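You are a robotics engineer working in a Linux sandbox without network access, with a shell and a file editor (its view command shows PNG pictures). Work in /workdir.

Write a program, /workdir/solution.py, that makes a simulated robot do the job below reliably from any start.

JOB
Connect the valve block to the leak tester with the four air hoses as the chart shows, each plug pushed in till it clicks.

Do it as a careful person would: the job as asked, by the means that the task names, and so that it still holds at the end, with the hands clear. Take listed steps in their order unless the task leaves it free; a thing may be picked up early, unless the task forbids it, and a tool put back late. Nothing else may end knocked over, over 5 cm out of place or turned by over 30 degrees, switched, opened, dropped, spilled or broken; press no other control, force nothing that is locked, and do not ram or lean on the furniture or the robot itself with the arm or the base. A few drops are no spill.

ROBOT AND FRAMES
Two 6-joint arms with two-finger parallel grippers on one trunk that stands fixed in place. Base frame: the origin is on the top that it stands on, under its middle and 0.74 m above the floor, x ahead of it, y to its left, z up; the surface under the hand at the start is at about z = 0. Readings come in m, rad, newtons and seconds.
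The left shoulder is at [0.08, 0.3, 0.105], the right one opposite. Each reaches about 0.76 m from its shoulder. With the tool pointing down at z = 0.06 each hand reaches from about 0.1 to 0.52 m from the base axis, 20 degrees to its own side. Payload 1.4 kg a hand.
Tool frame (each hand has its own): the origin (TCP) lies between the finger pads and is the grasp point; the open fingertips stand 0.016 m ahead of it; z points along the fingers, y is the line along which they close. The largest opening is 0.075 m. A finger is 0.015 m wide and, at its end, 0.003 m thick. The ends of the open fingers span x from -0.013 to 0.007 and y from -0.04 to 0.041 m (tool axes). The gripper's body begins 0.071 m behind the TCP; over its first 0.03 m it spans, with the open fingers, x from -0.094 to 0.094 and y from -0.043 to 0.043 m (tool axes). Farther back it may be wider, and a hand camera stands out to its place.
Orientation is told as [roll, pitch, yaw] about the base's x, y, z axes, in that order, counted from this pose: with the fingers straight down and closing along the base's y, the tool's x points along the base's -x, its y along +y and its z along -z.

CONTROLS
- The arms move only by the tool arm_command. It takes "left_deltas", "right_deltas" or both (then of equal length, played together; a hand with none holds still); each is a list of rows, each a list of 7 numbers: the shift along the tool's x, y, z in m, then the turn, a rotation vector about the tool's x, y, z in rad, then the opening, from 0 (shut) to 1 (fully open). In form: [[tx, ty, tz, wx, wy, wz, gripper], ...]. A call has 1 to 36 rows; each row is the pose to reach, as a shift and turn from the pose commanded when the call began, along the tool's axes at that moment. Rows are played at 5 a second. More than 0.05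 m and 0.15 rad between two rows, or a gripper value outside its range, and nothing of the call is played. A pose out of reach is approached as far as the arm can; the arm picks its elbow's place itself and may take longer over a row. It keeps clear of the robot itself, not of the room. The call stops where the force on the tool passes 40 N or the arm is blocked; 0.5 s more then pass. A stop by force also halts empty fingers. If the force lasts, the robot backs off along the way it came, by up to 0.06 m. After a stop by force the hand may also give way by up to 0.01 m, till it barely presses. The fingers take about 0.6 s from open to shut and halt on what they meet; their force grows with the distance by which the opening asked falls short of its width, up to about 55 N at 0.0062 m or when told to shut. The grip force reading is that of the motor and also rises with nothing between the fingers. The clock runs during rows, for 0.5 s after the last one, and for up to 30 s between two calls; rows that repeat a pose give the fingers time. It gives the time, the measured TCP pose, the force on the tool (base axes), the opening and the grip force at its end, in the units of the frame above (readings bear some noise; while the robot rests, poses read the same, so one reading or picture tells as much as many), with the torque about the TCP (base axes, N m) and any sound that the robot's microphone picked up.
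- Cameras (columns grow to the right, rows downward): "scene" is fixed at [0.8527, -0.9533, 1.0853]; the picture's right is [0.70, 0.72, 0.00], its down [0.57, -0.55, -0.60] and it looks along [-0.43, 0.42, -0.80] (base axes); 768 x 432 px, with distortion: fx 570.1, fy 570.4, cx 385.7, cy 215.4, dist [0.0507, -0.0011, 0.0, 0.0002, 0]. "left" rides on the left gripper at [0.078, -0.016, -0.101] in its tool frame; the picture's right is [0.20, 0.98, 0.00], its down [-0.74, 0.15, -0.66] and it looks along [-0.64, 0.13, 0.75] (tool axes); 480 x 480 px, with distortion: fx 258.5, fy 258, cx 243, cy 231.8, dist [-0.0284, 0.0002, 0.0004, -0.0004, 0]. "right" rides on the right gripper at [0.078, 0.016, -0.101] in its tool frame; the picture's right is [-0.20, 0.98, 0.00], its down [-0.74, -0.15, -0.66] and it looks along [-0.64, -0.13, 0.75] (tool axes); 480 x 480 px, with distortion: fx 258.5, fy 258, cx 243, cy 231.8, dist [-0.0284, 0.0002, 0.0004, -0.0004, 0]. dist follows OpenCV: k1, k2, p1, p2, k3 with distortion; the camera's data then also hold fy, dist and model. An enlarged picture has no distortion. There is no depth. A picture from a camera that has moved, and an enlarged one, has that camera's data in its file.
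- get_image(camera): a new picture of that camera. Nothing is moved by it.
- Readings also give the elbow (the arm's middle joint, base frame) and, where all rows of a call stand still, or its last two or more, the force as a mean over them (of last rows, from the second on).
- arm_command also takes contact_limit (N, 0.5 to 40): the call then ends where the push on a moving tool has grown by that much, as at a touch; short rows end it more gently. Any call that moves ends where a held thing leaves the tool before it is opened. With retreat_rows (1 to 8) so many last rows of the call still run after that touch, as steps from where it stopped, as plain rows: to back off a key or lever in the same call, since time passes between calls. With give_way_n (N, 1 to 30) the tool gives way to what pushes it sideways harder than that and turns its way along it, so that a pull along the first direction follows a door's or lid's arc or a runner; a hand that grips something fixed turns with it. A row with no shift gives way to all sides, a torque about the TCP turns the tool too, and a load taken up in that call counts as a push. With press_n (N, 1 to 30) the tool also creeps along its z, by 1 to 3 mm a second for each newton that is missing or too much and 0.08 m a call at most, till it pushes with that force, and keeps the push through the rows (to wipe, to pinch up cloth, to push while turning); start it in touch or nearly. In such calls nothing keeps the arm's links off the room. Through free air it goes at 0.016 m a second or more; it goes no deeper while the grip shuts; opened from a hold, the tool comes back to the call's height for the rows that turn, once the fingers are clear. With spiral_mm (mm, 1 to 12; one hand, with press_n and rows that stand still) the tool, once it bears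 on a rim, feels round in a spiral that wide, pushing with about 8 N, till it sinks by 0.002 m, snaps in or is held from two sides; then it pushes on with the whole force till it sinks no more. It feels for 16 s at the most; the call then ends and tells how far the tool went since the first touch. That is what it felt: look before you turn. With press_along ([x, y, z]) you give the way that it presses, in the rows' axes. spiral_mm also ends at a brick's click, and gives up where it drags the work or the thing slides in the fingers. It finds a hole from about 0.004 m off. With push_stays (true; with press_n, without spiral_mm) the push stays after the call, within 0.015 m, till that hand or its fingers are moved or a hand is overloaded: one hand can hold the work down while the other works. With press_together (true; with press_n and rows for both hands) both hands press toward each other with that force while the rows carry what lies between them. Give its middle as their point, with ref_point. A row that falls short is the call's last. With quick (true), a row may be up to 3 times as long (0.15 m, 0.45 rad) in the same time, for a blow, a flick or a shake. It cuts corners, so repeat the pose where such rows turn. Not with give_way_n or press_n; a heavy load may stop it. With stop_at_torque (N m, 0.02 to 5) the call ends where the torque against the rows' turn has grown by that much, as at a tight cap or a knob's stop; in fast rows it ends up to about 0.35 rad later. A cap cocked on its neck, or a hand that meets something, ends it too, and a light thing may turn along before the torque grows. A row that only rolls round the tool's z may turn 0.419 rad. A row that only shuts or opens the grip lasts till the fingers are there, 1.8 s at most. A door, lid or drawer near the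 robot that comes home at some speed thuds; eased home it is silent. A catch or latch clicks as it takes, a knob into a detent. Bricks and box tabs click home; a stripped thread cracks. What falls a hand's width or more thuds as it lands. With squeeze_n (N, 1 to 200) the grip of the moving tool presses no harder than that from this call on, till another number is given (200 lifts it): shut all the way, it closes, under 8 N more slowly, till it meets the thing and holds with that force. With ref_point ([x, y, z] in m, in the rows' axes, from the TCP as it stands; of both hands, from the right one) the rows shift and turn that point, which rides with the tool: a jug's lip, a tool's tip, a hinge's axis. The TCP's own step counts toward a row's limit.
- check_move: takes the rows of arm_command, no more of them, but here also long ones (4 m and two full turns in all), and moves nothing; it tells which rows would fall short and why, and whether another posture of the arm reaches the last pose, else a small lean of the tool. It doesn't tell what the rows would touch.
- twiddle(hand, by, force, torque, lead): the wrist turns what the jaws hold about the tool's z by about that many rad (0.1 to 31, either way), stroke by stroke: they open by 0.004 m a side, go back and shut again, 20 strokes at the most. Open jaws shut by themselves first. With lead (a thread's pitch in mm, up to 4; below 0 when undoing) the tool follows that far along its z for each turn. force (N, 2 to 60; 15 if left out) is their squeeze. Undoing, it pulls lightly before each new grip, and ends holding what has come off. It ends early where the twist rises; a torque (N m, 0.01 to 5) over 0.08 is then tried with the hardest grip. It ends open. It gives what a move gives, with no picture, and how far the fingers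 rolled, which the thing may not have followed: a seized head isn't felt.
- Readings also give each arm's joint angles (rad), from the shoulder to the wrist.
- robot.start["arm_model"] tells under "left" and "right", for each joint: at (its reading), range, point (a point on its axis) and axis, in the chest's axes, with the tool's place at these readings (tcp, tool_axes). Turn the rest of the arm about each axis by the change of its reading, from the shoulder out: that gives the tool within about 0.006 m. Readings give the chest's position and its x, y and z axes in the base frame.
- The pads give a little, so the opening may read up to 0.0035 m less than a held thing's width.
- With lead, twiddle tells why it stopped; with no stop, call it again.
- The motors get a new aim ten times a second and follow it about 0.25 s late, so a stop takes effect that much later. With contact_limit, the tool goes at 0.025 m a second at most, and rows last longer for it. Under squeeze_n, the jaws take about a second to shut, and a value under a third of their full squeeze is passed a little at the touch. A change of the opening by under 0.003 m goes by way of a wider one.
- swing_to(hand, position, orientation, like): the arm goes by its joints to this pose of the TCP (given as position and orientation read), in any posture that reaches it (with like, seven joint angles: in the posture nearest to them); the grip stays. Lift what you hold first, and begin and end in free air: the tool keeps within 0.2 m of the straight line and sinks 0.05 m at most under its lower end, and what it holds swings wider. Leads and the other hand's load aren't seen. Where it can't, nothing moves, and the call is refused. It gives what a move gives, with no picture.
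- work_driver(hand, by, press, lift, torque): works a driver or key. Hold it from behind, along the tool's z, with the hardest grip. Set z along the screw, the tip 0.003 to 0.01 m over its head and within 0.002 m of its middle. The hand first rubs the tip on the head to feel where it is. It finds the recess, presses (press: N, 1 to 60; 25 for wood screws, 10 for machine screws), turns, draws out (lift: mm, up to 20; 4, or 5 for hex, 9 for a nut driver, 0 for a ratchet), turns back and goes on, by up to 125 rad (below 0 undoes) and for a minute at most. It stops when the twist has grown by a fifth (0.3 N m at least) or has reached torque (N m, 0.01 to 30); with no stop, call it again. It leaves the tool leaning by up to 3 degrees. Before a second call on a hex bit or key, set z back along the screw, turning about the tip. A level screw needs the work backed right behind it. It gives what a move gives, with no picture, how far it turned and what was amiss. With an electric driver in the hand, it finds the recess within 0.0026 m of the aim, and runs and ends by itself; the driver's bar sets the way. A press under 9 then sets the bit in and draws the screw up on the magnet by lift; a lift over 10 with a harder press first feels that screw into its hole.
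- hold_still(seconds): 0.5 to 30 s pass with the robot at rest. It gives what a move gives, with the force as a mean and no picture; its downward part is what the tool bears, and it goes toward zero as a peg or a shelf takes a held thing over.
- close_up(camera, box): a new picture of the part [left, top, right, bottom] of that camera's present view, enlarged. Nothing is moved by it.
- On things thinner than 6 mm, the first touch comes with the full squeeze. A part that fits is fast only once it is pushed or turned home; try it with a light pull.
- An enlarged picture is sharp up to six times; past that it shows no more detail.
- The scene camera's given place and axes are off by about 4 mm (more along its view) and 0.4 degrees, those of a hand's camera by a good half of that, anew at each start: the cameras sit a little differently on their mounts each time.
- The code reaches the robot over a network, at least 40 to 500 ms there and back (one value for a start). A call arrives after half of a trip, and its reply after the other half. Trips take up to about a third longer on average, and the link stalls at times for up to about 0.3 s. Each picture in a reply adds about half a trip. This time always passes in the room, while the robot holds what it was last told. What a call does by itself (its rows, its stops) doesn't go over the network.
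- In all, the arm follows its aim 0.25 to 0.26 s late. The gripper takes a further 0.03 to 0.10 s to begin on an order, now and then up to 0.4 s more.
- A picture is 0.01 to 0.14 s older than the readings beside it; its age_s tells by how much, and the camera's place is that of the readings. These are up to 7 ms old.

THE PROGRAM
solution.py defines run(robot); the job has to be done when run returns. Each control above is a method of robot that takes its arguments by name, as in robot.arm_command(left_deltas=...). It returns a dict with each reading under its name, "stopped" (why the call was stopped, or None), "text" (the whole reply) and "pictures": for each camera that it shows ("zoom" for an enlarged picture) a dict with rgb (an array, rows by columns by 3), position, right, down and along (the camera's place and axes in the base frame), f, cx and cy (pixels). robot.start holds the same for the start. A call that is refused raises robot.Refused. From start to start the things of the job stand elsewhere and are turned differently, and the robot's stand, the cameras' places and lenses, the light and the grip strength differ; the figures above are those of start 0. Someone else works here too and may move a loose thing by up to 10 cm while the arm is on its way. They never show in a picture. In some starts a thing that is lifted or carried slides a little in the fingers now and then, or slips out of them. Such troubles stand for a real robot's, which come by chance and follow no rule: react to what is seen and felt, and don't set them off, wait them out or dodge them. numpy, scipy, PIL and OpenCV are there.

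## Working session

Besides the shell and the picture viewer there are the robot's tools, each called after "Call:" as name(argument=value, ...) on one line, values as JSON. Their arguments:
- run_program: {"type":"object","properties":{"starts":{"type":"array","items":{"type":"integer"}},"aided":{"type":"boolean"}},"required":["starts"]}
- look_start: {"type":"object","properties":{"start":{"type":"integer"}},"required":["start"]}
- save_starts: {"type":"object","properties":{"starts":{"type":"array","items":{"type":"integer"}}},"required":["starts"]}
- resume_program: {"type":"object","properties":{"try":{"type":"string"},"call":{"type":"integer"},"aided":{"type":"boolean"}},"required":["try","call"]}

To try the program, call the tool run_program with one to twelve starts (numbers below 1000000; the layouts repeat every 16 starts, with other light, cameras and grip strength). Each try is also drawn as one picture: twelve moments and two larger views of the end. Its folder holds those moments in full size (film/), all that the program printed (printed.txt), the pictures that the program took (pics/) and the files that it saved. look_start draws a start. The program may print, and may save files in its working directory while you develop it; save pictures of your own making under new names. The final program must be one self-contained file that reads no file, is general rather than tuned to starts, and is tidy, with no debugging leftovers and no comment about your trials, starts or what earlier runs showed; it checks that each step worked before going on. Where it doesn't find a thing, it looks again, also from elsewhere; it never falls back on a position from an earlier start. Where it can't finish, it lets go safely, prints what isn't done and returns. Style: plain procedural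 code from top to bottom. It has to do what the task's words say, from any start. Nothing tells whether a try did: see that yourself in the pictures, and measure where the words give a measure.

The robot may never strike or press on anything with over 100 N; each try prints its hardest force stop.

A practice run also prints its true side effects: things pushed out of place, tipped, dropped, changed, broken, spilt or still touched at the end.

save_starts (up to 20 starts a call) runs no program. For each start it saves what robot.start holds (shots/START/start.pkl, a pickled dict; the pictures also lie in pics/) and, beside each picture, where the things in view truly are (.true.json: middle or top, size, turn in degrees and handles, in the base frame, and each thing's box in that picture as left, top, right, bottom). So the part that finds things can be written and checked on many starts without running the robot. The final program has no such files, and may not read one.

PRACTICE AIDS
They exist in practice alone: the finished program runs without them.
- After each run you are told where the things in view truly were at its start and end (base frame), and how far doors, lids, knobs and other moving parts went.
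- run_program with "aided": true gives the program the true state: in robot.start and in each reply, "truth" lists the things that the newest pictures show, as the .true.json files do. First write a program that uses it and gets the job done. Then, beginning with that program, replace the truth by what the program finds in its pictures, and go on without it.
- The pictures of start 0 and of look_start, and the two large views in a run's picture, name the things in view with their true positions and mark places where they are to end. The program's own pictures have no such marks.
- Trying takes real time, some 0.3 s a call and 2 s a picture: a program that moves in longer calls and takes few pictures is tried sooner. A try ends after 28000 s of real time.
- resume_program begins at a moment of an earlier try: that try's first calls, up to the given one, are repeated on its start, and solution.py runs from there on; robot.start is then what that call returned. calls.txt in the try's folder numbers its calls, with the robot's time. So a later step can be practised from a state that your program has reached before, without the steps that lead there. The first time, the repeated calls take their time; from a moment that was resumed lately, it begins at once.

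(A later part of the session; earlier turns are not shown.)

```bash
cd /workdir/dev; cat p6_job.py
```

```text
# ---------------------------------------------------------------- looking round

LOOKOUT = np.array([0, -0.1, 1.3, 1.4, np.pi / 2, 0])      # a posture high over everything on the bench


def viewpoints(bot):
    """The scene camera; then, with each arm in one posture after another, the scene's and that hand's camera."""
    yield "scene"
    for hand in HANDS[::-1]:
        for swing, twist in ((-0.6, 2), (0, 2), (0.9, 2), (0.9, -2), (0, -2), (-0.6, -2), (-1.2, -2), (-1.2, 2)):
            if travel(bot, hand, LOOKOUT + [swing, 0, 0, 0, 0, twist]):
                yield from ("scene", hand)
        park(bot, hand)


def locate_units(bot):
    for camera in viewpoints(bot):
        row = find_row(bot, camera)
        if row:
            shift, bot["row"] = levelled(bot["picture"], row)
            bot["scene shift"] = bot["scene shift"] + shift * (camera == "scene")
            return True
    return False


def learn_wiring(bot):
    """The jobs (unit, port, colour) that the chart gives, or None."""
    for camera in viewpoints(bot):
        chart, wiring = read_chart(bot, camera)
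        bot["chart"] = chart if wiring else bot["chart"] or chart
        if wiring:
            return sorted((name, ports[name], colour) for colour, ports in wiring.items() for name in PORTS)
    return None


def calibrate(bot, hand):
    """Learn from a look at a label by how much each joint truly stands off its reading."""
    arm = bot["arm"][hand]
    plans = [(plan_plugging(bot, hand, name, index, 0), name, index) for name in PORTS for index in range(4)]
    for (_, roll), name, index in sorted(plan for plan in plans if plan[0])[:3]:
        origin, axes = unit_pose(bot, name)
        position, R = plugging_pose(port_pose((origin, axes), index), usual_tip(0), 0, roll, 0.012)
        seen = travel(bot, hand, inverse(arm, position + UP * 0.04, R), RELEASE_OPENING) \
            and find_label(look(bot, hand), name, (origin + UP * 0.008, axes), position)
        if seen:
            tcp, R, points, joint_axes = forward(arm, bot["q"][hand])
            true = chained((origin, axes), relative((tcp, R), seen))
            J = np.c_[np.cross(joint_axes, tcp - points), 0.17 * joint_axes]
            miss = np.r_[true[0] - tcp, 0.17 * turn_of(true[1] @ R.T)]
            arm["at"] = arm["at"] - np.linalg.solve(J @ J.T + 0.08 ** 2 * np.eye(6), J @ miss)
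            break
    park(bot, hand)


def hidden(bot, pic, points, margin=0.005):
    """Which of the points lie behind a known thing, as the picture sees them."""
    return np.any([behind_box((pic["position"] - origin) @ axes, (points - origin) @ axes, low - margin, high + margin)
                   for (origin, axes), low, high in obstacles(bot)], axis=0)


def plugs_among(bot, pic, image, places, colour, margin):
    """The loose plugs at any of the places, best first; image tells where the picture shows their colour."""
    pixels = project(pic, places)
    likely = in_view(pic, pixels) & (sample(image, pixels) > 0.4)
    for name, index in (port for port, fastened in bot["done"].items() if fastened == colour):
        plug = placed(port_pose(unit_pose(bot, name), index), AHEAD * 0.015)
        likely &= np.linalg.norm(pixels - project(pic, plug), axis=-1) > 0.035 * pixels_per_metre(pic, plug)
    places = places[likely]
    return [{"score": score, "centre": centre, "heading": heading, "colour": colour, "width": PLUG_WIDTH, "behind": 0}
            for score, centre, heading in find_plugs(pic, image, places[~hidden(bot, pic, places, margin)])]


def same_plug(plug, other):
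    return plug["colour"] == other["colour"] and np.linalg.norm(plug["centre"] - other["centre"]) < 0.025


def survey(bot, camera):
    """Find the loose plugs, and map where the hoses lie."""
    pic = look(bot, camera)
    if camera == "scene":
        bot["chart"] = search_chart(pic) or bot["chart"]
    cells = bot["cells"] = placed(bot["row"], bench_grid(*MAP_AREA, 0.004 - PORT_HEIGHT, MAP_CELL))
    bot["map"] = {colour: np.zeros(cells.shape[:2], np.float32) for colour in COLOURS}
    bot["unseen"], bot["mapped from"], found = np.ones(cells.shape[:2], bool), pic["position"], []
    for half in (cells[:len(cells) // 2 + 20], cells[len(cells) // 2 - 20:]):
        zoom = zoom_on(bot, camera, pic, half[::20, ::20].reshape(-1, 3))
        pixels = project(zoom, cells)
        seen = in_view(zoom, pixels) & ~hidden(bot, zoom, cells)
        bot["unseen"] &= ~seen
        for colour, image in colour_maps(zoom).items():
            bot["map"][colour] = np.maximum(bot["map"][colour], sample(image, pixels) * seen)
            if camera == "scene":
                image = without_glare(zoom, image, half.mean((0, 1)))
            found += plugs_among(bot, zoom, image, half + UP * (PLUG_HEIGHT - 0.004), colour, 0.005)
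    for plug in found:      # a hand's camera, which has had a closer look, knows better
        plug["score"] -= 0.12 * sum(same_plug(plug, missed) for missed in bot["missed"])
        plug.update(next((seen for seen in bot["reversed"][::-1] if same_plug(plug, seen)), {}))
    bot["plugs"], least = {colour: [] for colour in COLOURS}, 0.6 if camera == "scene" else 0.76
    for plug in sorted(found, key=lambda plug: -plug["score"]):
        known = bot["plugs"][plug["colour"]]
        loose = 2 - list(bot["done"].values()).count(plug["colour"])
        if len(known) < loose and plug["score"] > least and not any(same_plug(plug, other) for other in known):
            known.append(plug)
    bot["across"] = {colour: lying_on(bot, colour) for colour in COLOURS}
    bot["peril"] = {colour: hose_peril(bot, colour) for colour in COLOURS}


def has_slid(bot, pic, maps, port):
    """Whether a plug stands farther out of its port than when the scene camera first saw it there."""
    origin, axes = port_pose(unit_pose(bot, port[0]), port[1])
    along, aside = np.mgrid[-0.016:0.056:0.0005, -0.007:0.0071:0.001][..., None]
    pixels = project(pic, origin + axes[:, 0] * along + unit(np.cross(pic["position"] - origin, axes[:, 0])) * aside)
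    shown = {colour: sample(image, pixels) for colour, image in maps.items()}
    own = shown.pop(bot["done"][port])
    bare = in_view(pic, pixels) & (np.max(list(shown.values()), axis=0) < 0.15)
    own_before, bare_before = bot["seated"].setdefault(port, (own[:-24], bare[:-24]))
    misfits = [np.average((own[k:k - 24] - own_before) ** 2, weights=(bare[k:k - 24] & bare_before) + 1e-6)
               for k in range(24)]
    return np.argmin(misfits) > 2 and min(misfits) < misfits[0] - 0.008


def check_ports(bot):
    """Strike off the plugs that no camera shows in their ports any more, and note those that have slid outward."""
    doubtful = dict(bot["done"])
    body = np.mgrid[0.006:0.022:0.005, -0.008:0.009:0.002, -0.004:0.005:0.004].reshape(3, 4, -1).T
    for count, camera in enumerate(viewpoints(bot) if doubtful else []):
        pic = zoom_on(bot, camera, look(bot, camera), placed(bot["row"], box_corners((0, -0.22, 0), (0.04, 0.22, 0))))
        maps = colour_maps(pic)
        if count == 0:
            bot["slid"] = [port for port in bot["done"] if has_slid(bot, pic, maps, port)]
        any_hose = cv2.dilate(np.max(list(maps.values()), axis=0), np.ones((3, 3)))      # one may lie across a plug
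        for (name, index), colour in list(doubtful.items()):
            pixels = project(pic, placed(port_pose(unit_pose(bot, name), index), body))
            own, covered = (sample(np.dstack([maps[colour], any_hose]), pixels).T * in_view(pic, pixels).T).mean(1)
            if np.any((own > 0.35) & (covered > 0.8)):
                del doubtful[name, index]
        if not doubtful:
            break
    bot["done"] = {port: colour for port, colour in bot["done"].items() if port not in doubtful}
    bot["slid"] = [port for port in bot["slid"] if port not in doubtful]


def sight(bot, hand, thing, radius):
    """The thing as the hand's camera sees it within radius of where it is expected, or None."""
    pic, centre = look(bot, hand), thing["centre"]
    image = colour_maps(pic)[thing["colour"]]
    if thing["width"] == PLUG_WIDTH:
        places = bench_grid(centre - radius, centre + radius, PLUG_HEIGHT, 0.002)
        plugs = [plug for plug in plugs_among(bot, pic, image, places, thing["colour"], -0.008) if plug["score"] > 0.7]
        return max(plugs, key=lambda plug: plug["score"] - 2 * np.linalg.norm(plug["centre"] - centre), default=None)
    bend, aside = combinations(np.radians(np.arange(-48, 49, 4)), np.arange(-radius, radius, 0.001))
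    along, across = combinations(np.linspace(-0.012, 0.012, 9), np.linspace(-0.004, 0.004, 5))
    headings = thing["heading"] + bend
    centres = centre + level(thing["heading"] + np.pi / 2) * aside[:, None]
    strips = centres[:, None] + level(headings)[:, None] * along[:, None] \
        + level(headings + np.pi / 2)[:, None] * across[:, None]
    shown = sample(image, project(pic, strips)).mean(1) - 2 * np.abs(aside) - 0.1 * np.abs(bend)
    return dict(thing, centre=centres[shown.argmax()], heading=headings[shown.argmax()]) if shown.max() > 0.3 else None


def gripped_plug(bot, hand, colour):
    """The gripped plug's tip in the tool's frame, its pitch and how far its face stands ahead of the TCP, or None."""
    pic = zoom_on(bot, hand, bot["robot"].start["pictures"][hand], placed(
        read_pose(bot["robot"].start, hand), box_corners((-0.018, -0.022, 0.003), (0.038, 0.022, 0.012))))
    tool = bot["pose"][hand]
    plug, share = find_held_plug(pic, tool, -GRIP_PITCH)
    body, tip = sample(colour_maps(pic)[colour], project(pic, placed(chained(tool, plug), [
        [[-0.003, side, -0.007] for side in (-0.002, 0, 0.002)], [[ahead, 0, 0] for ahead in (0.009, 0.012, 0.014)]])))
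    if share < 0.4 or body.mean() < 0.25 or tip.min() > 0.4:
        return None
    ray = plug[0] - bot["arm"][hand]["camera"]
    ahead = plug[0][0] + ray[0] / ray[2] * (0.0095 - plug[0][2])
    return placed(plug, AHEAD * PLUG_TIP), np.arcsin(plug[1][2, 0]), ahead


# ---------------------------------------------------------------- handling

AIM_OFFSETS = 0.001 * np.array([[0, 0, 0.8], [0, 0, 2.2], [0, 1.4, 0.8], [0, -1.4, 0.8], [0, 0, -0.8]])
CARRY_HEIGHT = 0.07
MOST_STEPS = 60
MOST_SECONDS = 6000


def holds(bot, hand, width):
    return width - 0.003 < bot["reading"][hand + "_opening"] < width + 0.0025


def let_go(bot, hand, opening):
    """Open the fingers over the bench, lifting the hand by as much as the lower one sinks."""
    position, R = bot["pose"][hand]
    lift = 0.003 + abs(R[2, 1]) * (opening - bot["reading"][hand + "_opening"]) / 2
    lifting = inverse(bot["arm"][hand], position + UP * lift, R) - bot["q"][hand]
    play_route(bot, hand, [resting(bot, hand) + lifting], opening)


def sunk(bot, hand, position, R, depth):
    """Joint angles to command so that the hand, which is about at that pose, is lowered by depth."""
    arm = bot["arm"][hand]
    return bot["aim"][hand] + inverse(arm, position - UP * depth, R) - inverse(arm, position, R)


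def touch_bench(bot, hand, position, R):
    """Lower the hand to the pose, and on till its fingers touch the bench. Returns whether nothing stopped it."""
    if not nudge(bot, hand, position, R, 0.005, learn=False):
        return False
    for _ in range(6):
        height = bot["pose"][hand][0][2]
        if not play_route(bot, hand, [sunk(bot, hand, position, R, 0.005)]):
            return False
        if bot["pose"][hand][0][2] > height - 0.002 and bot["reading"][hand + "_force"][2] > 3.5:
            break
    return True


def touch_anew(bot, hand, position, R):
    """Lift the open fingers off the bench, and set them down at the pose."""
    return nudge(bot, hand, position + UP * 0.008, R, 0.005) and touch_bench(bot, hand, position, R)


def grip_on_bench(bot, hand, position, R, width):
    """Shut the fingers where they stand on the bench. Returns whether they hold that width."""
    slant = abs(R[2, 1]) * (bot["opening"][hand] - width) / 2      # closing lifts the lower finger by this much
    if slant > 0.001:
        play(bot, hand, [sunk(bot, hand, position, R, slant)], width + 0.005)
    set_opening(bot, hand, 0.0 if width == PLUG_WIDTH else width - 0.005)
    return holds(bot, hand, width)


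def can_reach(bot, hand, position, R, opening):
    """Whether the arm can take the pose, or each of many, and keep off everything known."""
    arm = bot["arm"][hand]
    q = inverse(arm, position, R)
    return (slack(arm, q + ELBOW_RESERVE / 2) > 0.02) & (clearance(arm, q, opening, obstacles(bot)) > -0.003)


def take(bot, grip, way):
    """Go to the thing, centre the hand over it by its camera, and grip it. A hanging hose is caught in a wide grip."""
    hand, thing, (position, R) = grip["hand"], grip["thing"], grip["pose"]
    if not travel(bot, hand, inverse(bot["arm"][hand], position + UP * HOVER, R), grip["opening"]):
        return False
    for radius in () if way == "haul" else (0.05, 0.02, 0.015):
        seen = sight(bot, hand, thing, radius)
        if seen is None:
            bot["missed"].append(grip["thing"])
            return False
        twist = wrap(seen["heading"] - thing["heading"])
        if abs(twist) > np.pi / 2 and radius == 0.05 and seen["score"] > 0.8:
            bot["reversed"].append(seen)
            return False
        twist = wrap(2 * twist) / 2
        options = turns(UP, twist * np.linspace(1, 0, 5)) @ R
        places = bench_pose(seen["centre"], options, grip["opening"])
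        fits = can_reach(bot, hand, places, options, grip["opening"])
        if not fits.any():
            return False
        thing, position, R = seen, places[fits.argmax()], options[fits.argmax()]
        if radius < 0.05 and np.linalg.norm((position - bot["pose"][hand][0])[:2]) < 0.003:
            break
        if not nudge(bot, hand, position + UP * 0.022, R, 0.015):
            return False
    if not touch_bench(bot, hand, position, R):
        return False
    sag, ray = bot["pose"][hand][0][2] - position[2], bot["picture"]["position"] - thing["centre"]
    nearer = position + ray * sag / ray[2]      # where the thing lies if the camera hung that much lower than it read
    if sag > 0.005 and way != "haul" and can_reach(bot, hand, nearer, R, grip["opening"]):
        return touch_anew(bot, hand, nearer, R) and grip_on_bench(bot, hand, nearer, R, thing["width"])
    return grip_on_bench(bot, hand, position, R, thing["width"])


def settle_grip(bot, hand, job):
    """Check how the plug lies in the fingers, and grip it anew till that suits. Returns what gripped_plug does."""
    name, index, colour = job
    for regrips in (2, 1, 0):
        held = gripped_plug(bot, hand, colour)
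        if held is None:
            return None
        _, pitch, ahead = held
        centre = placed(bot["pose"][hand], [ahead - PLUG_BODY / 2, 0, 0.009])
        sag = UP * (centre[2] - PLUG_HEIGHT)
        R = bot["pose"][hand][1] @ turns(SIDE, GRIP_PITCH - pitch)
        position = bench_pose(centre - sag, R, RELEASE_OPENING) + np.maximum(sag, 0)
        again = regrips and can_reach(bot, hand, position, R, RELEASE_OPENING)
        plugging = plan_plugging(bot, hand, name, index, pitch)
        if plugging and (plugging[0] < 0.8 or not again) and 0.011 < ahead < 0.023:
            return held
        if not again:
            return None
        let_go(bot, hand, RELEASE_OPENING)
        if not (touch_anew(bot, hand, position, R) and grip_on_bench(bot, hand, position, R, PLUG_WIDTH)):
            return None


def lay_down(bot, hand, width, poses):
    """Carry what the hand holds through the poses, and let go of it at the last."""
    position, R = poses[-1]
    carried = rise(bot, hand, CARRY_HEIGHT) and all(
        holds(bot, hand, width) and travel(bot, hand, inverse(bot["arm"][hand], *pose)) for pose in poses[:-1])
    if carried and holds(bot, hand, width) and nudge(bot, hand, position + UP * 0.012, R, 0.015):
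        nudge(bot, hand, position, R, 0.005, learn=False)
    set_opening(bot, hand, width + 0.012)


def new_task(bot, hand, name, index):
    """What is known while a hand works at a port, with a plug lying in its fingers as one was last seen to."""
    expected, (tip, pitch) = unit_pose(bot, name), bot["held"][hand]
    return {"hand": hand, "name": name, "index": index, "unit": expected, "port": port_pose(expected, index),
            "tip": tip, "pitch": pitch, "roll": plan_plugging(bot, hand, name, index, pitch)[1],
            "offset": AIM_OFFSETS[0]}


def sight_port(bot, task):
    """Bring the task's port up to date from the unit's label. Returns whether that was seen."""
    pic = look(bot, task["hand"])
    seen = find_label(pic, task["name"], task["unit"], bot["pose"][task["hand"]][0])
    if seen:
        task["unit"], task["port"] = seen, port_pose(seen, task["index"])
    return bool(seen)


def tip_place(bot, task):
    """Where the plug's tip is, from the point that is aimed at and along the port's axes."""
    return (placed(bot["pose"][task["hand"]], task["tip"]) - task["port"][0]) @ task["port"][1] - task["offset"]


def pose_at(task, gap):
    """Tool pose that puts the plug's tip that far in front of the port."""
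    port = placed(task["port"], task["offset"]), task["port"][1]
    return plugging_pose(port, task["tip"], task["pitch"], task["roll"], gap)


def draw_near(bot, task):
    """Approach the unit till its label comes into view."""
    return any(nudge(bot, task["hand"], *pose_at(task, gap)) and sight_port(bot, task) for gap in (0.022, 0.012, 0.004))


def line_up(bot, task):
    """Bring the plug's tip before the middle of the port, and then up to it."""
    hand = task["hand"]
    for gap in (0.008, 0.004, 0.003, 0.003):
        if not nudge(bot, hand, *pose_at(task, gap)):
            return False
        sight_port(bot, task)
        miss = tip_place(bot, task)
        if miss[0] < 0.006 and np.linalg.norm(miss[1:]) < 0.0012:
            break
    done = nudge(bot, hand, *pose_at(task, -0.002), 0.004, learn=False)
    task["lead"] = bot["aim"][hand] - bot["q"][hand]
    return done


def bear(bot, task, q, force):
    """Rest at these joint angles and push along the port's axis; below zero it pulls. Returns tip_place."""
    point, axes = task["port"]
    play_route(bot, task["hand"], [lean(bot["arm"][task["hand"]], q, point, axes @ AHEAD * -force)] * 2)
    sight_port(bot, task)
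    return tip_place(bot, task)


def joints_at(bot, task, gap):
    return inverse(bot["arm"][task["hand"]], *pose_at(task, gap))


def edge_to_middle(bot, task):
    """Rest the tip lightly on the unit's face, and edge it toward the point aimed at till it is there or sinks in."""
    for _ in range(8):
        miss = bear(bot, task, joints_at(bot, task, -0.004) + task["lead"], 2)
        off = np.linalg.norm(miss[1:])
        if miss[0] < -0.0035 or off < 0.0008:
            break
        position, R = pose_at(task, -0.004)
        step = task["port"][1] @ (miss * [0, -1, -1]) / off * np.clip(off, 0.0015, 0.003)
        task["lead"] += inverse(bot["arm"][task["hand"]], position + step, R) - joints_at(bot, task, -0.004)


def push_home(bot, task):
    """Push the plug in till it clicks, and try it with a light pull. Returns whether it is fast.

    A click between two calls is not heard. Without one, the camera must show the plug all the way in.
    """
    hand, clicks = task["hand"], bot["clicks"]
    for task["offset"] in AIM_OFFSETS:
        edge_to_middle(bot, task)
        for force in (3, 7, 11, 15, 19, 23):
            gap = bear(bot, task, joints_at(bot, task, -PLUG_TIP) + task["lead"], force)[0]
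            if bot["clicks"] > clicks or (force > 10 and gap > -0.005):
                break
        if bot["clicks"] > clicks or gap < -0.005 or not holds(bot, hand, PLUG_WIDTH):
            break
    gap = bear(bot, task, resting(bot, hand), 0)[0]
    if bot["clicks"] == clicks and gap > 0.0008 - PLUG_TIP:
        return False
    home = resting(bot, hand)
    if bear(bot, task, home, -6)[0] > gap + 0.006:
        return False
    play_route(bot, hand, [lean(bot["arm"][hand], home, task["port"][0], task["port"][1] @ AHEAD * -5)] * 2 + [home])
    return True


def back_off(bot, task):
    """Draw the plug straight out of the port and clear of it."""
    gap = tip_place(bot, task)[0]
    for force in (-4, -8, -12, -16):
        if gap < -0.001:
            gap = bear(bot, task, joints_at(bot, task, gap + 0.005) + bot["lag"][task["hand"]].mean(0), force)[0]
    nudge(bot, task["hand"], *pose_at(task, 0.032), learn=False)


def plug_in(bot, hand, job, held):
    """Carry the gripped plug to its port and push it in. Returns whether it is fast there."""
    name, index, colour = job
    bot["held"][hand] = held[:2]
    task = new_task(bot, hand, name, index)
    position, R = pose_at(task, STAND_OFF)
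    if not (rise(bot, hand, CARRY_HEIGHT) and travel(bot, hand, inverse(bot["arm"][hand], position + UP * 0.025, R))):
        return False
    for _ in range(3):
        held = holds(bot, hand, PLUG_WIDTH) and gripped_plug(bot, hand, colour)
        plugging = held and 0.009 < held[2] < 0.026 and plan_plugging(bot, hand, name, index, held[1])
        if not plugging:
            return False
        task.update(tip=held[0], pitch=held[1], roll=plugging[1], offset=AIM_OFFSETS[0])
        found = draw_near(bot, task)
        if found and line_up(bot, task) and push_home(bot, task):
            return True
        back_off(bot, task)
        if not found:
            break
    return False


def leave_plug(bot, hand):
    """Let go of a plug that is in, and draw the fingers off it."""
    set_opening(bot, hand, RELEASE_OPENING)
    position, R = bot["pose"][hand]
    nudge(bot, hand, position - R[:, 2] * 0.025 + UP * 0.015 + bot["row"][1] @ AHEAD * 0.015, R, learn=False)


def press_again(bot, name, index):
    """Grip a plug that has slid outward in its port, and push it home."""
    colour = bot["done"].pop((name, index))      # it is no obstacle to the hand that is to grip it
    plans = {hand: plan_plugging(bot, hand, name, index, bot["held"][hand][1]) for hand in HANDS}
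    hand = min(HANDS, key=lambda hand: plans[hand] or (np.inf,))
    task = plans[hand] and new_task(bot, hand, name, index)
    bot["done"][name, index] = colour
    if not task:
        return
    position, R = pose_at(task, 0.012)
    there = travel(bot, hand, inverse(bot["arm"][hand], position - R[:, 2] * 0.05, R), RELEASE_OPENING)
    for gap, height in ((-0.004, 0.032), (-0.008, 0.022), (-0.011, 0.012), (-0.011, 0)):
        there = there and sight_port(bot, task)
        position, R = pose_at(task, gap)
        there = there and nudge(bot, hand, position - R[:, 2] * height, R, 0.005)
    if there:
        set_opening(bot, hand, 0.0)
        start = resting(bot, hand)
        for force in (9, 17, 25) if holds(bot, hand, PLUG_WIDTH) else ():
            bear(bot, task, start, force)
        bear(bot, task, resting(bot, hand), 0)
    leave_plug(bot, hand)
    park(bot, hand)


def put_back(bot, grip, job):
    """After a step that failed, lay down what the hand still holds where it is handy."""
    hand, width = grip["hand"], grip["thing"]["width"]
    if bot["pose"][hand][0][2] > 0.035 and bot["opening"][hand] < width and holds(bot, hand, width):
        position, R = bot["pose"][hand]
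        thing = dict(grip["thing"], centre=position * [1, 1, 0], heading=heading_of(R[:, 0]) - grip["flip"])
        laying = plan_laying(bot, dict(grip, thing=thing), handy_places(bot, job))
        position, R = grip["pose"]
        lay_down(bot, hand, width, laying[1] if laying else [(over(position, thing), R), (position, R)])
    else:
        let_go(bot, hand, max(bot["reading"][hand + "_opening"], width) + 0.009)


def do_step(bot, job, way, grip, poses):
    """Carry out a step and note how it went. It ends with the hand empty and parked."""
    hand = grip["hand"]
    worked = take(bot, grip, way)
    if worked and way == "plug in":
        held = settle_grip(bot, hand, job)
        worked = bool(held) and plug_in(bot, hand, job, held)
    if not worked:
        put_back(bot, grip, job)
        rise(bot, hand)
    elif way == "plug in":
        bot["done"][job[:2]] = job[2]
        leave_plug(bot, hand)
    else:
        lay_down(bot, hand, grip["thing"]["width"], poses)
        rise(bot, hand)
    park(bot, hand)
    bot["tries"].append((job, way))
    if worked:
        bot.update(moved=None if way == "plug in" else job, failed=[], missed=[], reversed=[])
    else:
        bot["failed"].append((job, hand))


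def due_jobs(bot, jobs):
    """The jobs to choose from: those that finish a hose, if there are any.

    But its loop, as it forms, would sweep the end of a hose that lies across it off the bench; that goes in first.
    """
    swept = {job: [other for other in jobs if other[0] == job[0] and other[2] in bot["across"][job[2]]]
             for job in jobs if job[2] in bot["done"].values()}
    return [job for job in swept if not swept[job]] or sum(swept.values(), []) or jobs


def next_step(bot, jobs):
    """First a hanging end is hauled in; then comes a plug that is due and that some camera shows.

    Where that leads nowhere, any hose may be moved, also one whose plug is not seen.
    """
    hopeful = [job for job in jobs if sum(bot["failed"].count((job, hand)) for hand in HANDS) < 4]
    for camera in viewpoints(bot):
        survey(bot, camera)
        due = [job for job in due_jobs(bot, jobs) if job in hopeful and plug_for(bot, job)]
        step = plan_step(bot, jobs, itertools.product(hopeful, ["haul"])) \
            or plan_step(bot, jobs, itertools.product(due, WAYS))
        if step:
            return step
    survey(bot, "scene")
    bot["failed"] = []
    return plan_step(bot, jobs, itertools.product(jobs, WAYS))


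def connect(bot, wiring):
    """Work till all plugs are fast in their ports, or nothing more can be done."""
    while len(bot["tries"]) < MOST_STEPS and bot["reading"]["clock"] < MOST_SECONDS:
        jobs = [job for job in wiring if job[:2] not in bot["done"]]
        slid = [port for port in bot["slid"] if bot["tries"].count(port) < 2]
        step = jobs and next_step(bot, jobs)
        park_both(bot)
        if step:
            do_step(bot, *step)
        elif slid:
            press_again(bot, *slid[0])
            bot["tries"].append(slid[0])
        else:
            return
        check_ports(bot)


def run(robot):
    bot = make_bot(robot)
    reset_aims(bot)
    for hand in HANDS:
        play_route(bot, hand, [bot["aim"][hand] - [0, 0.4, 0, 0, 0, 0]], RELEASE_OPENING)
        park(bot, hand)
    wiring = locate_units(bot) and learn_wiring(bot)
    if not wiring:
        print("Not done: no hose is connected; the", "chart" if bot["row"] else "units", "could not be made out.")
        return
    for hand in HANDS:
        calibrate(bot, hand)
    connect(bot, wiring)
    park_both(bot)
    undone = [job for job in wiring if job[:2] not in bot["done"] or job[:2] in bot["slid"]]
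    for name, index, colour in undone:
        print(f"Not done: the {colour} hose is not fast in port {PORTS[name][index]} of the {name}.")
    if not undone:
        print("All four hoses are connected.")
```

```bash
cd /workdir/dev; ./step.sh 040_start173 12 1 | cut -c1-200 | head -120
```

```text
plan_step (((tester,2,blue),plug in),left,cost 0.24 op 0.033,blue [363.8,17.1] 119 deg 0.87 b0.00,R(h,p,r)=[115.0,3.0,5.0],-> roll -35)
    #420 t=614.3 (4s) arm_c l n=12 [364.3,9.9,66.7] F [-3.7,2.7,-2.8] op 0.0324
  179_l sight blue [365.6,19.2] 119 deg 0.95 b0.00 (true,b,[365.0,18.0,8.0],90)
    #422 t=616.7 (1s) arm_c l n=3 [364.2,14.7,42.1] F [0.8,-1.3,0.7] op 0.0324
  180_l sight blue [365.9,18.1] 119 deg 0.94 b0.00 (true,b,[365.0,18.0,8.0],90)
    #424 t=619.4 (2s) arm_c l n=6 [364.0,15.7,19.6] F [-0.3,0.0,4.0] op 0.0324
    #425 t=620.3 (1s) arm_c l n=1 [363.9,15.6,19.4] F [2.6,-2.8,9.0] op 0.0324
  touch_bench True dz [-2.8,1.3,1.7]
    #426 t=621.5 (1s) arm_c l n=1 [360.1,14.3,18.6] F [0.5,-3.2,8.0] op 0.0139
  grip_on_bench True 0.0139 dz [-6.6,0.0,0.8] F [0.5,-3.2,8.0]
 take True
    find_held_plug [12.6,1.5,13.7] [4.5,-11.7,0.3] share 0.61
  181_lz gripped_plug tip [27.3,1.4,16.7] pitch 11.7 ahead 14.9
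    #428 t=624.0 (2s) arm_c l n=1 [363.5,16.0,20.4] F [2.5,-2.8,1.6] op 0.0239
    #429 t=625.4 (1s) arm_c l n=3 [356.6,16.8,24.6] F [2.4,-2.6,0.3] op 0.0239
    #430 t=626.8 (1s) arm_c l n=3 [360.5,15.8,19.0] F [0.5,-0.5,0.9] op 0.0239
    #431 t=627.8 (1s) arm_c l n=1 [361.1,15.0,18.5] F [0.9,-3.5,5.1] op 0.0239
  touch_bench True dz [0.6,-0.1,-1.3]
    #432 t=628.9 (2s) arm_c l n=1 [360.6,14.8,18.2] F [-0.7,-2.0,5.3] op 0.0141
  grip_on_bench True 0.0141 dz [0.1,-0.3,-1.6] F [-0.7,-2.0,5.3]
    find_held_plug [14.7,1.3,8.1] [2.5,7.3,-0.5] share 0.64
  182_lz gripped_plug tip [29.6,1.2,6.2] pitch -7.3 ahead 13.9
    #434 t=631.9 (5s) arm_c l n=5 [361.7,17.5,86.4] F [-0.4,0.7,-1.9] op 0.0141
    #435 t=635.6 (8s) arm_c l n=11 [379.7,-145.0,84.4] F [-1.8,3.2,-0.4] op 0.0141
    find_held_plug [14.4,1.3,8.1] [-2.7,7.8,-0.1] share 0.68
  183_lz gripped_plug tip [29.2,1.2,6.1] pitch -7.8 ahead 13.6
    #437 t=638.7 (6s) arm_c l n=5 [357.9,-155.0,47.4] F [3.9,-4.5,0.4] op 0.0141
  184 [16.8,3.5,-8.4] u[-0.2,0.3,0.5] T358,-159,37 89
    #439 t=640.5 (5s) arm_c l n=3 [352.6,-159.2,58.4] F [4.6,-2.9,0.3] op 0.0141
  185 [11.0,-1.1,1.1] u[-0.3,0.2,0.5] T352,-163,47 88
    #441 t=642.0 (3s) arm_c l n=2 [347.2,-159.4,57.7] F [4.2,-4.3,-0.1] op 0.0141
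  186 [5.9,-1.4,0.4] u[-0.4,0.4,0.3] T347,-164,46 88
    #443 t=643.5 (2s) arm_c l n=2 [346.6,-159.2,57.0] F [4.3,-4.2,1.2] op 0.0141
  187 [5.3,-0.8,-0.3] u[-0.4,0.3,0.2] T346,-163,45 88
    #445 t=645.3 (3s) arm_c l n=3 [340.2,-156.7,56.7] F [3.5,-4.9,-0.6] op 0.0141
 line_up True
    #446 t=646.5 (2s) arm_c l n=2 [337.8,-156.9,56.3] F [6.6,-4.0,0.5] op 0.0141
  188 [-5.0,0.5,0.5] u[-0.4,0.5,0.2] T336,-162,45 89
      ^bear 2 F [6.6,-4.0,0.5] c 7
    #448 t=648.0 (4s) arm_c l n=2 [330.2,-157.9,57.6] F [7.8,-2.5,-1.1] op 0.0141
  189 [-9.5,0.5,0.5] u[-0.4,0.7,0.1] T332,-162,45 89
      ^bear 3 F [7.8,-2.5,-1.1] c 7
    #450 t=649.5 (3s) arm_c l n=2 [327.0,-157.7,57.5] F [12.3,-4.6,-1.0] op 0.0141
  190 [-10.8,0.5,0.5] u[-0.3,0.9,-0.2] T330,-162,45 89
      ^bear 7 F [12.3,-4.6,-1.0] c 7
    #452 t=651.1 (3s) arm_c l n=2 [323.1,-157.3,57.5] F [16.2,-4.1,-1.7] op 0.0141
  191 [-12.1,0.5,0.5] u[-0.1,1.2,-0.5] T329,-161,45 90
      ^bear 11 F [16.2,-4.1,-1.7] c 7
    #454 t=652.7 (2s) arm_c l n=2 [317.7,-157.8,57.6] F [18.4,-1.9,-4.2] op 0.0141 [heard: snap]
  192 [-15.9,0.4,0.5] u[-0.1,1.5,-0.8] T325,-162,45 90
      ^bear 15 F [18.4,-1.9,-4.2] c 8
    #456 t=654.7 (2s) arm_c l n=4 [325.0,-156.9,56.5] F [2.4,-1.9,-3.0] op 0.0141
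  193? [-8.2,0.6,-0.4] u[-0.1,1.5,-0.8] T325,-162,45 90
      ^bear 0 F [2.4,-1.9,-3.0] c 8
    #458 t=658.7 (4s) arm_c l n=3 [331.1,-154.8,55.6] F [-3.5,-2.7,-1.0] op 0.0141
  194? [-2.1,2.8,-1.3] u[-0.1,1.5,-0.8] T325,-162,45 90
      ^bear -6 F [-3.5,-2.7,-1.0] c 8
 push_home False
    #460 t=662.8 (5s) arm_c l n=2 [330.9,-155.4,55.7] F [-8.9,2.3,-5.1] op 0.0141
  195? [-2.3,3.1,-1.4] u[-0.1,1.5,-0.8] T325,-162,45 90
      ^bear -4 F [-8.9,2.3,-5.1] c 8
    #462 t=667.0 (4s) arm_c l n=2 [332.7,-155.0,55.4] F [-10.2,1.9,-3.9] op 0.0141
  196? [-0.6,3.8,-1.6] u[-0.1,1.5,-0.8] T325,-162,45 90
      ^bear -8 F [-10.2,1.9,-3.9] c 8
    #464 t=671.3 (6s) arm_c l n=6 [332.0,-156.7,53.8] F [-10.3,4.1,-2.5] op 0.0141
    find_held_plug [19.9,-1.7,7.8] [0.5,-12.6,-0.0] share 0.47
  197_lz gripped_plug None
 plug_in False
    #466 t=675.3 (6s) arm_c l n=3 [331.4,-155.1,64.2] F [7.0,-14.3,-15.6] op 0.0141
    #467 t=678.0 (6s) arm_c l n=9 [331.4,-156.9,63.1] F [-0.1,-2.4,-5.2] op 0.0162 [stopped in row 7 (left hand): the arm was blocked; the commanded pose is now the measu
!!  [stopped in row 7 (left hand): the arm was blocked; the commanded pose is now the measured one]
    #468 t=678.9 (2s) swing l n=0 [330.6,-158.2,62.4] F [-0.3,-1.3,-5.0] op 0.0155
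    #469 t=679.9 (2s) swing r n=0 [222.4,-305.4,192.6] F [-0.2,0.5,0.1] op 0.0243
    #470 t=681.0 (2s) arm_c l n=1 [330.5,-155.9,61.2] F [-0.7,1.8,-1.6] op 0.0271
 lay_down None
 put_back None
    #471 t=682.6 (1s) arm_c l n=4 [329.0,-153.8,118.9] F [-3.1,5.0,-2.3] op 0.0271
    #472 t=687.2 (3s) arm_c l n=15 [220.6,293.8,196.2] F [-0.2,-1.5,1.7] op 0.0271
do_step False t=687 real=1516 call=472
```

```bash
cd /workdir/dev; ./step.sh 040_start179 12 2 | cut -c1-220 | head -60; echo; ./step.sh 040_start179 13 1 | cut -c1-220 | head -30; tail -20 ../runs/040_start179/log.txt | cut -c1-250
```

```text
plan_step (((valve,0,blue),move plug),right,cost 4.00 op 0.032,blue [329.6,-505.0] 274 deg 0.97 b0.00,R(h,p,r)=[254.0,10.0,20.0],-> [387.6,-569.0,20.5] R(h,p,r)=[240.0,10
    #442 t=580.0 (6s) arm_c r n=19 [213.8,-307.8,197.1] F [1.4,-0.3,1.6] op 0.024
    travel True
    #443 t=583.6 (3s) arm_c r n=12 [336.5,-496.9,77.9] F [0.6,-0.4,0.4] op 0.0317
    travel True
  188_r sight blue [322.5,-502.3] 274 deg 0.93 b0.00 (true,b,[341.0,-499.0,8.0],90)
    #445 t=585.7 (2s) arm_c r n=4 [326.2,-497.7,42.2] F [0.2,0.5,1.4] op 0.0317
      nudge miss [-2.9,0.4,-1.4] [0.5,0.7,-0.5] dq [-7,14,133,-118,10,-20] trail [-5,17,16,-12,21,-15] q [-0.39,0.55,1.56,1.34,1.74,-1.73]
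  189_r sight blue [321.8,-502.2] 274 deg 0.92 b0.00 (true,b,[341.0,-499.0,8.0],90)
    #447 t=588.3 (4s) arm_c r n=6 [327.3,-497.8,30.9] F [1.2,0.6,6.7] op 0.0317
      nudge miss [-1.1,0.2,9.4] [0.1,0.3,0.4] dq [4,0,42,-54,3,-12] trail [4,31,32,-46,13,-9] q [-0.38,0.55,1.6,1.28,1.75,-1.74]
    #448 t=589.2 (2s) arm_c r n=1 [328.1,-498.0,29.1] F [1.7,0.6,9.2] op 0.0317
  touch_bench True dz [-0.3,-0.1,7.6]
    #449 t=590.4 (2s) arm_c r n=3 [326.8,-499.0,34.0] F [-2.6,1.6,1.1] op 0.0317
      nudge miss [-2.2,2.0,-3.1] [0.7,1.2,-0.1] dq [-8,14,-38,47,-8,1] trail [-6,22,-15,-1,-10,-11] q [-0.39,0.57,1.57,1.32,1.75,-1.74]
    #450 t=591.7 (2s) arm_c r n=3 [327.5,-499.7,34.7] F [3.4,-0.2,1.1] op 0.0317
      nudge miss [-1.5,1.3,5.6] [0.3,0.3,0.2] dq [0,-15,16,-19,3,-5] trail [-7,-22,24,-35,22,-12] q [-0.39,0.55,1.59,1.3,1.75,-1.74]
    #451 t=592.6 (2s) arm_c r n=1 [327.4,-499.9,33.1] F [3.3,0.1,3.4] op 0.0317
    #452 t=593.5 (3s) arm_c r n=1 [327.4,-500.3,31.5] F [4.4,-0.3,5.2] op 0.0317
  touch_bench True dz [-1.6,0.7,2.4]
    #453 t=594.8 (3s) arm_c r n=1 [321.0,-497.8,33.4] F [1.4,0.3,4.1] op 0.0189 [stopped in row 1 (right hand): the held thing left the tool; the commanded pose is now th
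!!  [stopped in row 1 (right hand): the held thing left the tool; the commanded pose is now the measured one]
    #454 t=595.6 (2s) swing l n=0 [216.5,300.9,192.1] F [-0.2,0.3,-0.2] op 0.024
    #455 t=596.5 (2s) swing r n=0 [320.3,-497.9,34.1] F [-0.2,0.2,1.7] op 0.0205
    #456 t=598.2 (4s) arm_c r n=1 [314.2,-496.2,36.6] F [-2.2,0.8,1.6] op 0.0033
  grip_on_bench False 0.0033 dz [-14.8,4.9,7.5] F [-2.2,0.8,1.6]
 take False
    #457 t=599.6 (3s) arm_c r n=1 [318.5,-499.0,36.2] F [0.6,-0.3,-1.4] op 0.0239
 put_back None
    #458 t=601.0 (2s) arm_c r n=4 [321.5,-499.1,85.7] F [0.3,-1.2,-1.0] op 0.0243
      nudge miss [3.0,-0.1,-0.4] [-0.3,-0.8,0.1] dq [3,-50,-131,167,-1,1] trail [-3,-29,-15,12,2,6] q [-0.39,0.49,1.48,1.48,1.76,-1.75]
    #459 t=605.0 (2s) arm_c r n=12 [207.3,-311.7,197.3] F [1.4,-0.7,2.8] op 0.0243
    travel True
do_step False t=605 real=1307 call=459

plan_step (((valve,0,blue),move plug),right,cost 4.50 op 0.032,blue [326.4,-507.4] 86 deg 0.89 b0.00,R(h,p,r)=[246.0,10.0,20.0],-> [398.8,-554.2,27.7] R(h,p,r)=[100.0,24.
    #622 t=905.0 (6s) arm_c r n=15 [215.0,-307.5,197.2] F [1.5,-0.3,1.6] op 0.0238
    #623 t=908.8 (3s) arm_c r n=12 [333.6,-500.4,80.3] F [0.5,0.0,-0.1] op 0.0319
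  319_r sight blue [310.5,-501.4] 270 deg 0.96 b0.00 (true,b,[328.0,-499.0,8.0],90)
 take False
    #625 t=910.7 (1s) arm_c r n=1 [334.6,-501.0,80.7] F [-1.9,0.3,-2.7] op 0.0406
 put_back None
    #626 t=911.6 (1s) arm_c r n=1 [336.1,-501.6,120.7] F [1.4,0.1,0.9] op 0.0406
    #627 t=915.1 (3s) arm_c r n=11 [204.7,-312.7,195.2] F [0.7,-0.1,1.9] op 0.0406
do_step False t=915 real=1858 call=627
    travel True
    #740 pic 415_s 
    #741 pic 416_sz 
    #742 pic 417_sz 
survey scene b(310,-501,270,0.96)
    #743 pic 418_l 
    #744 pic 419_lz 
    #745 pic 420_lz 
survey left
    #746 t=1137.0 (4s) arm_c l n=23 [212.2, 302.3, 194.2] F [2.4, 0.1, 1.4] op 0.024 
    travel True
    #747 pic 421_s 
    #748 pic 422_sz 
    #749 pic 423_sz 
survey scene b(310,-501,270,0.96)
    #750 pic 424_s 
    #751 pic 425_sz 
    #752 pic 426_sz 
survey scene b(310,-501,270,0.96)
final
```

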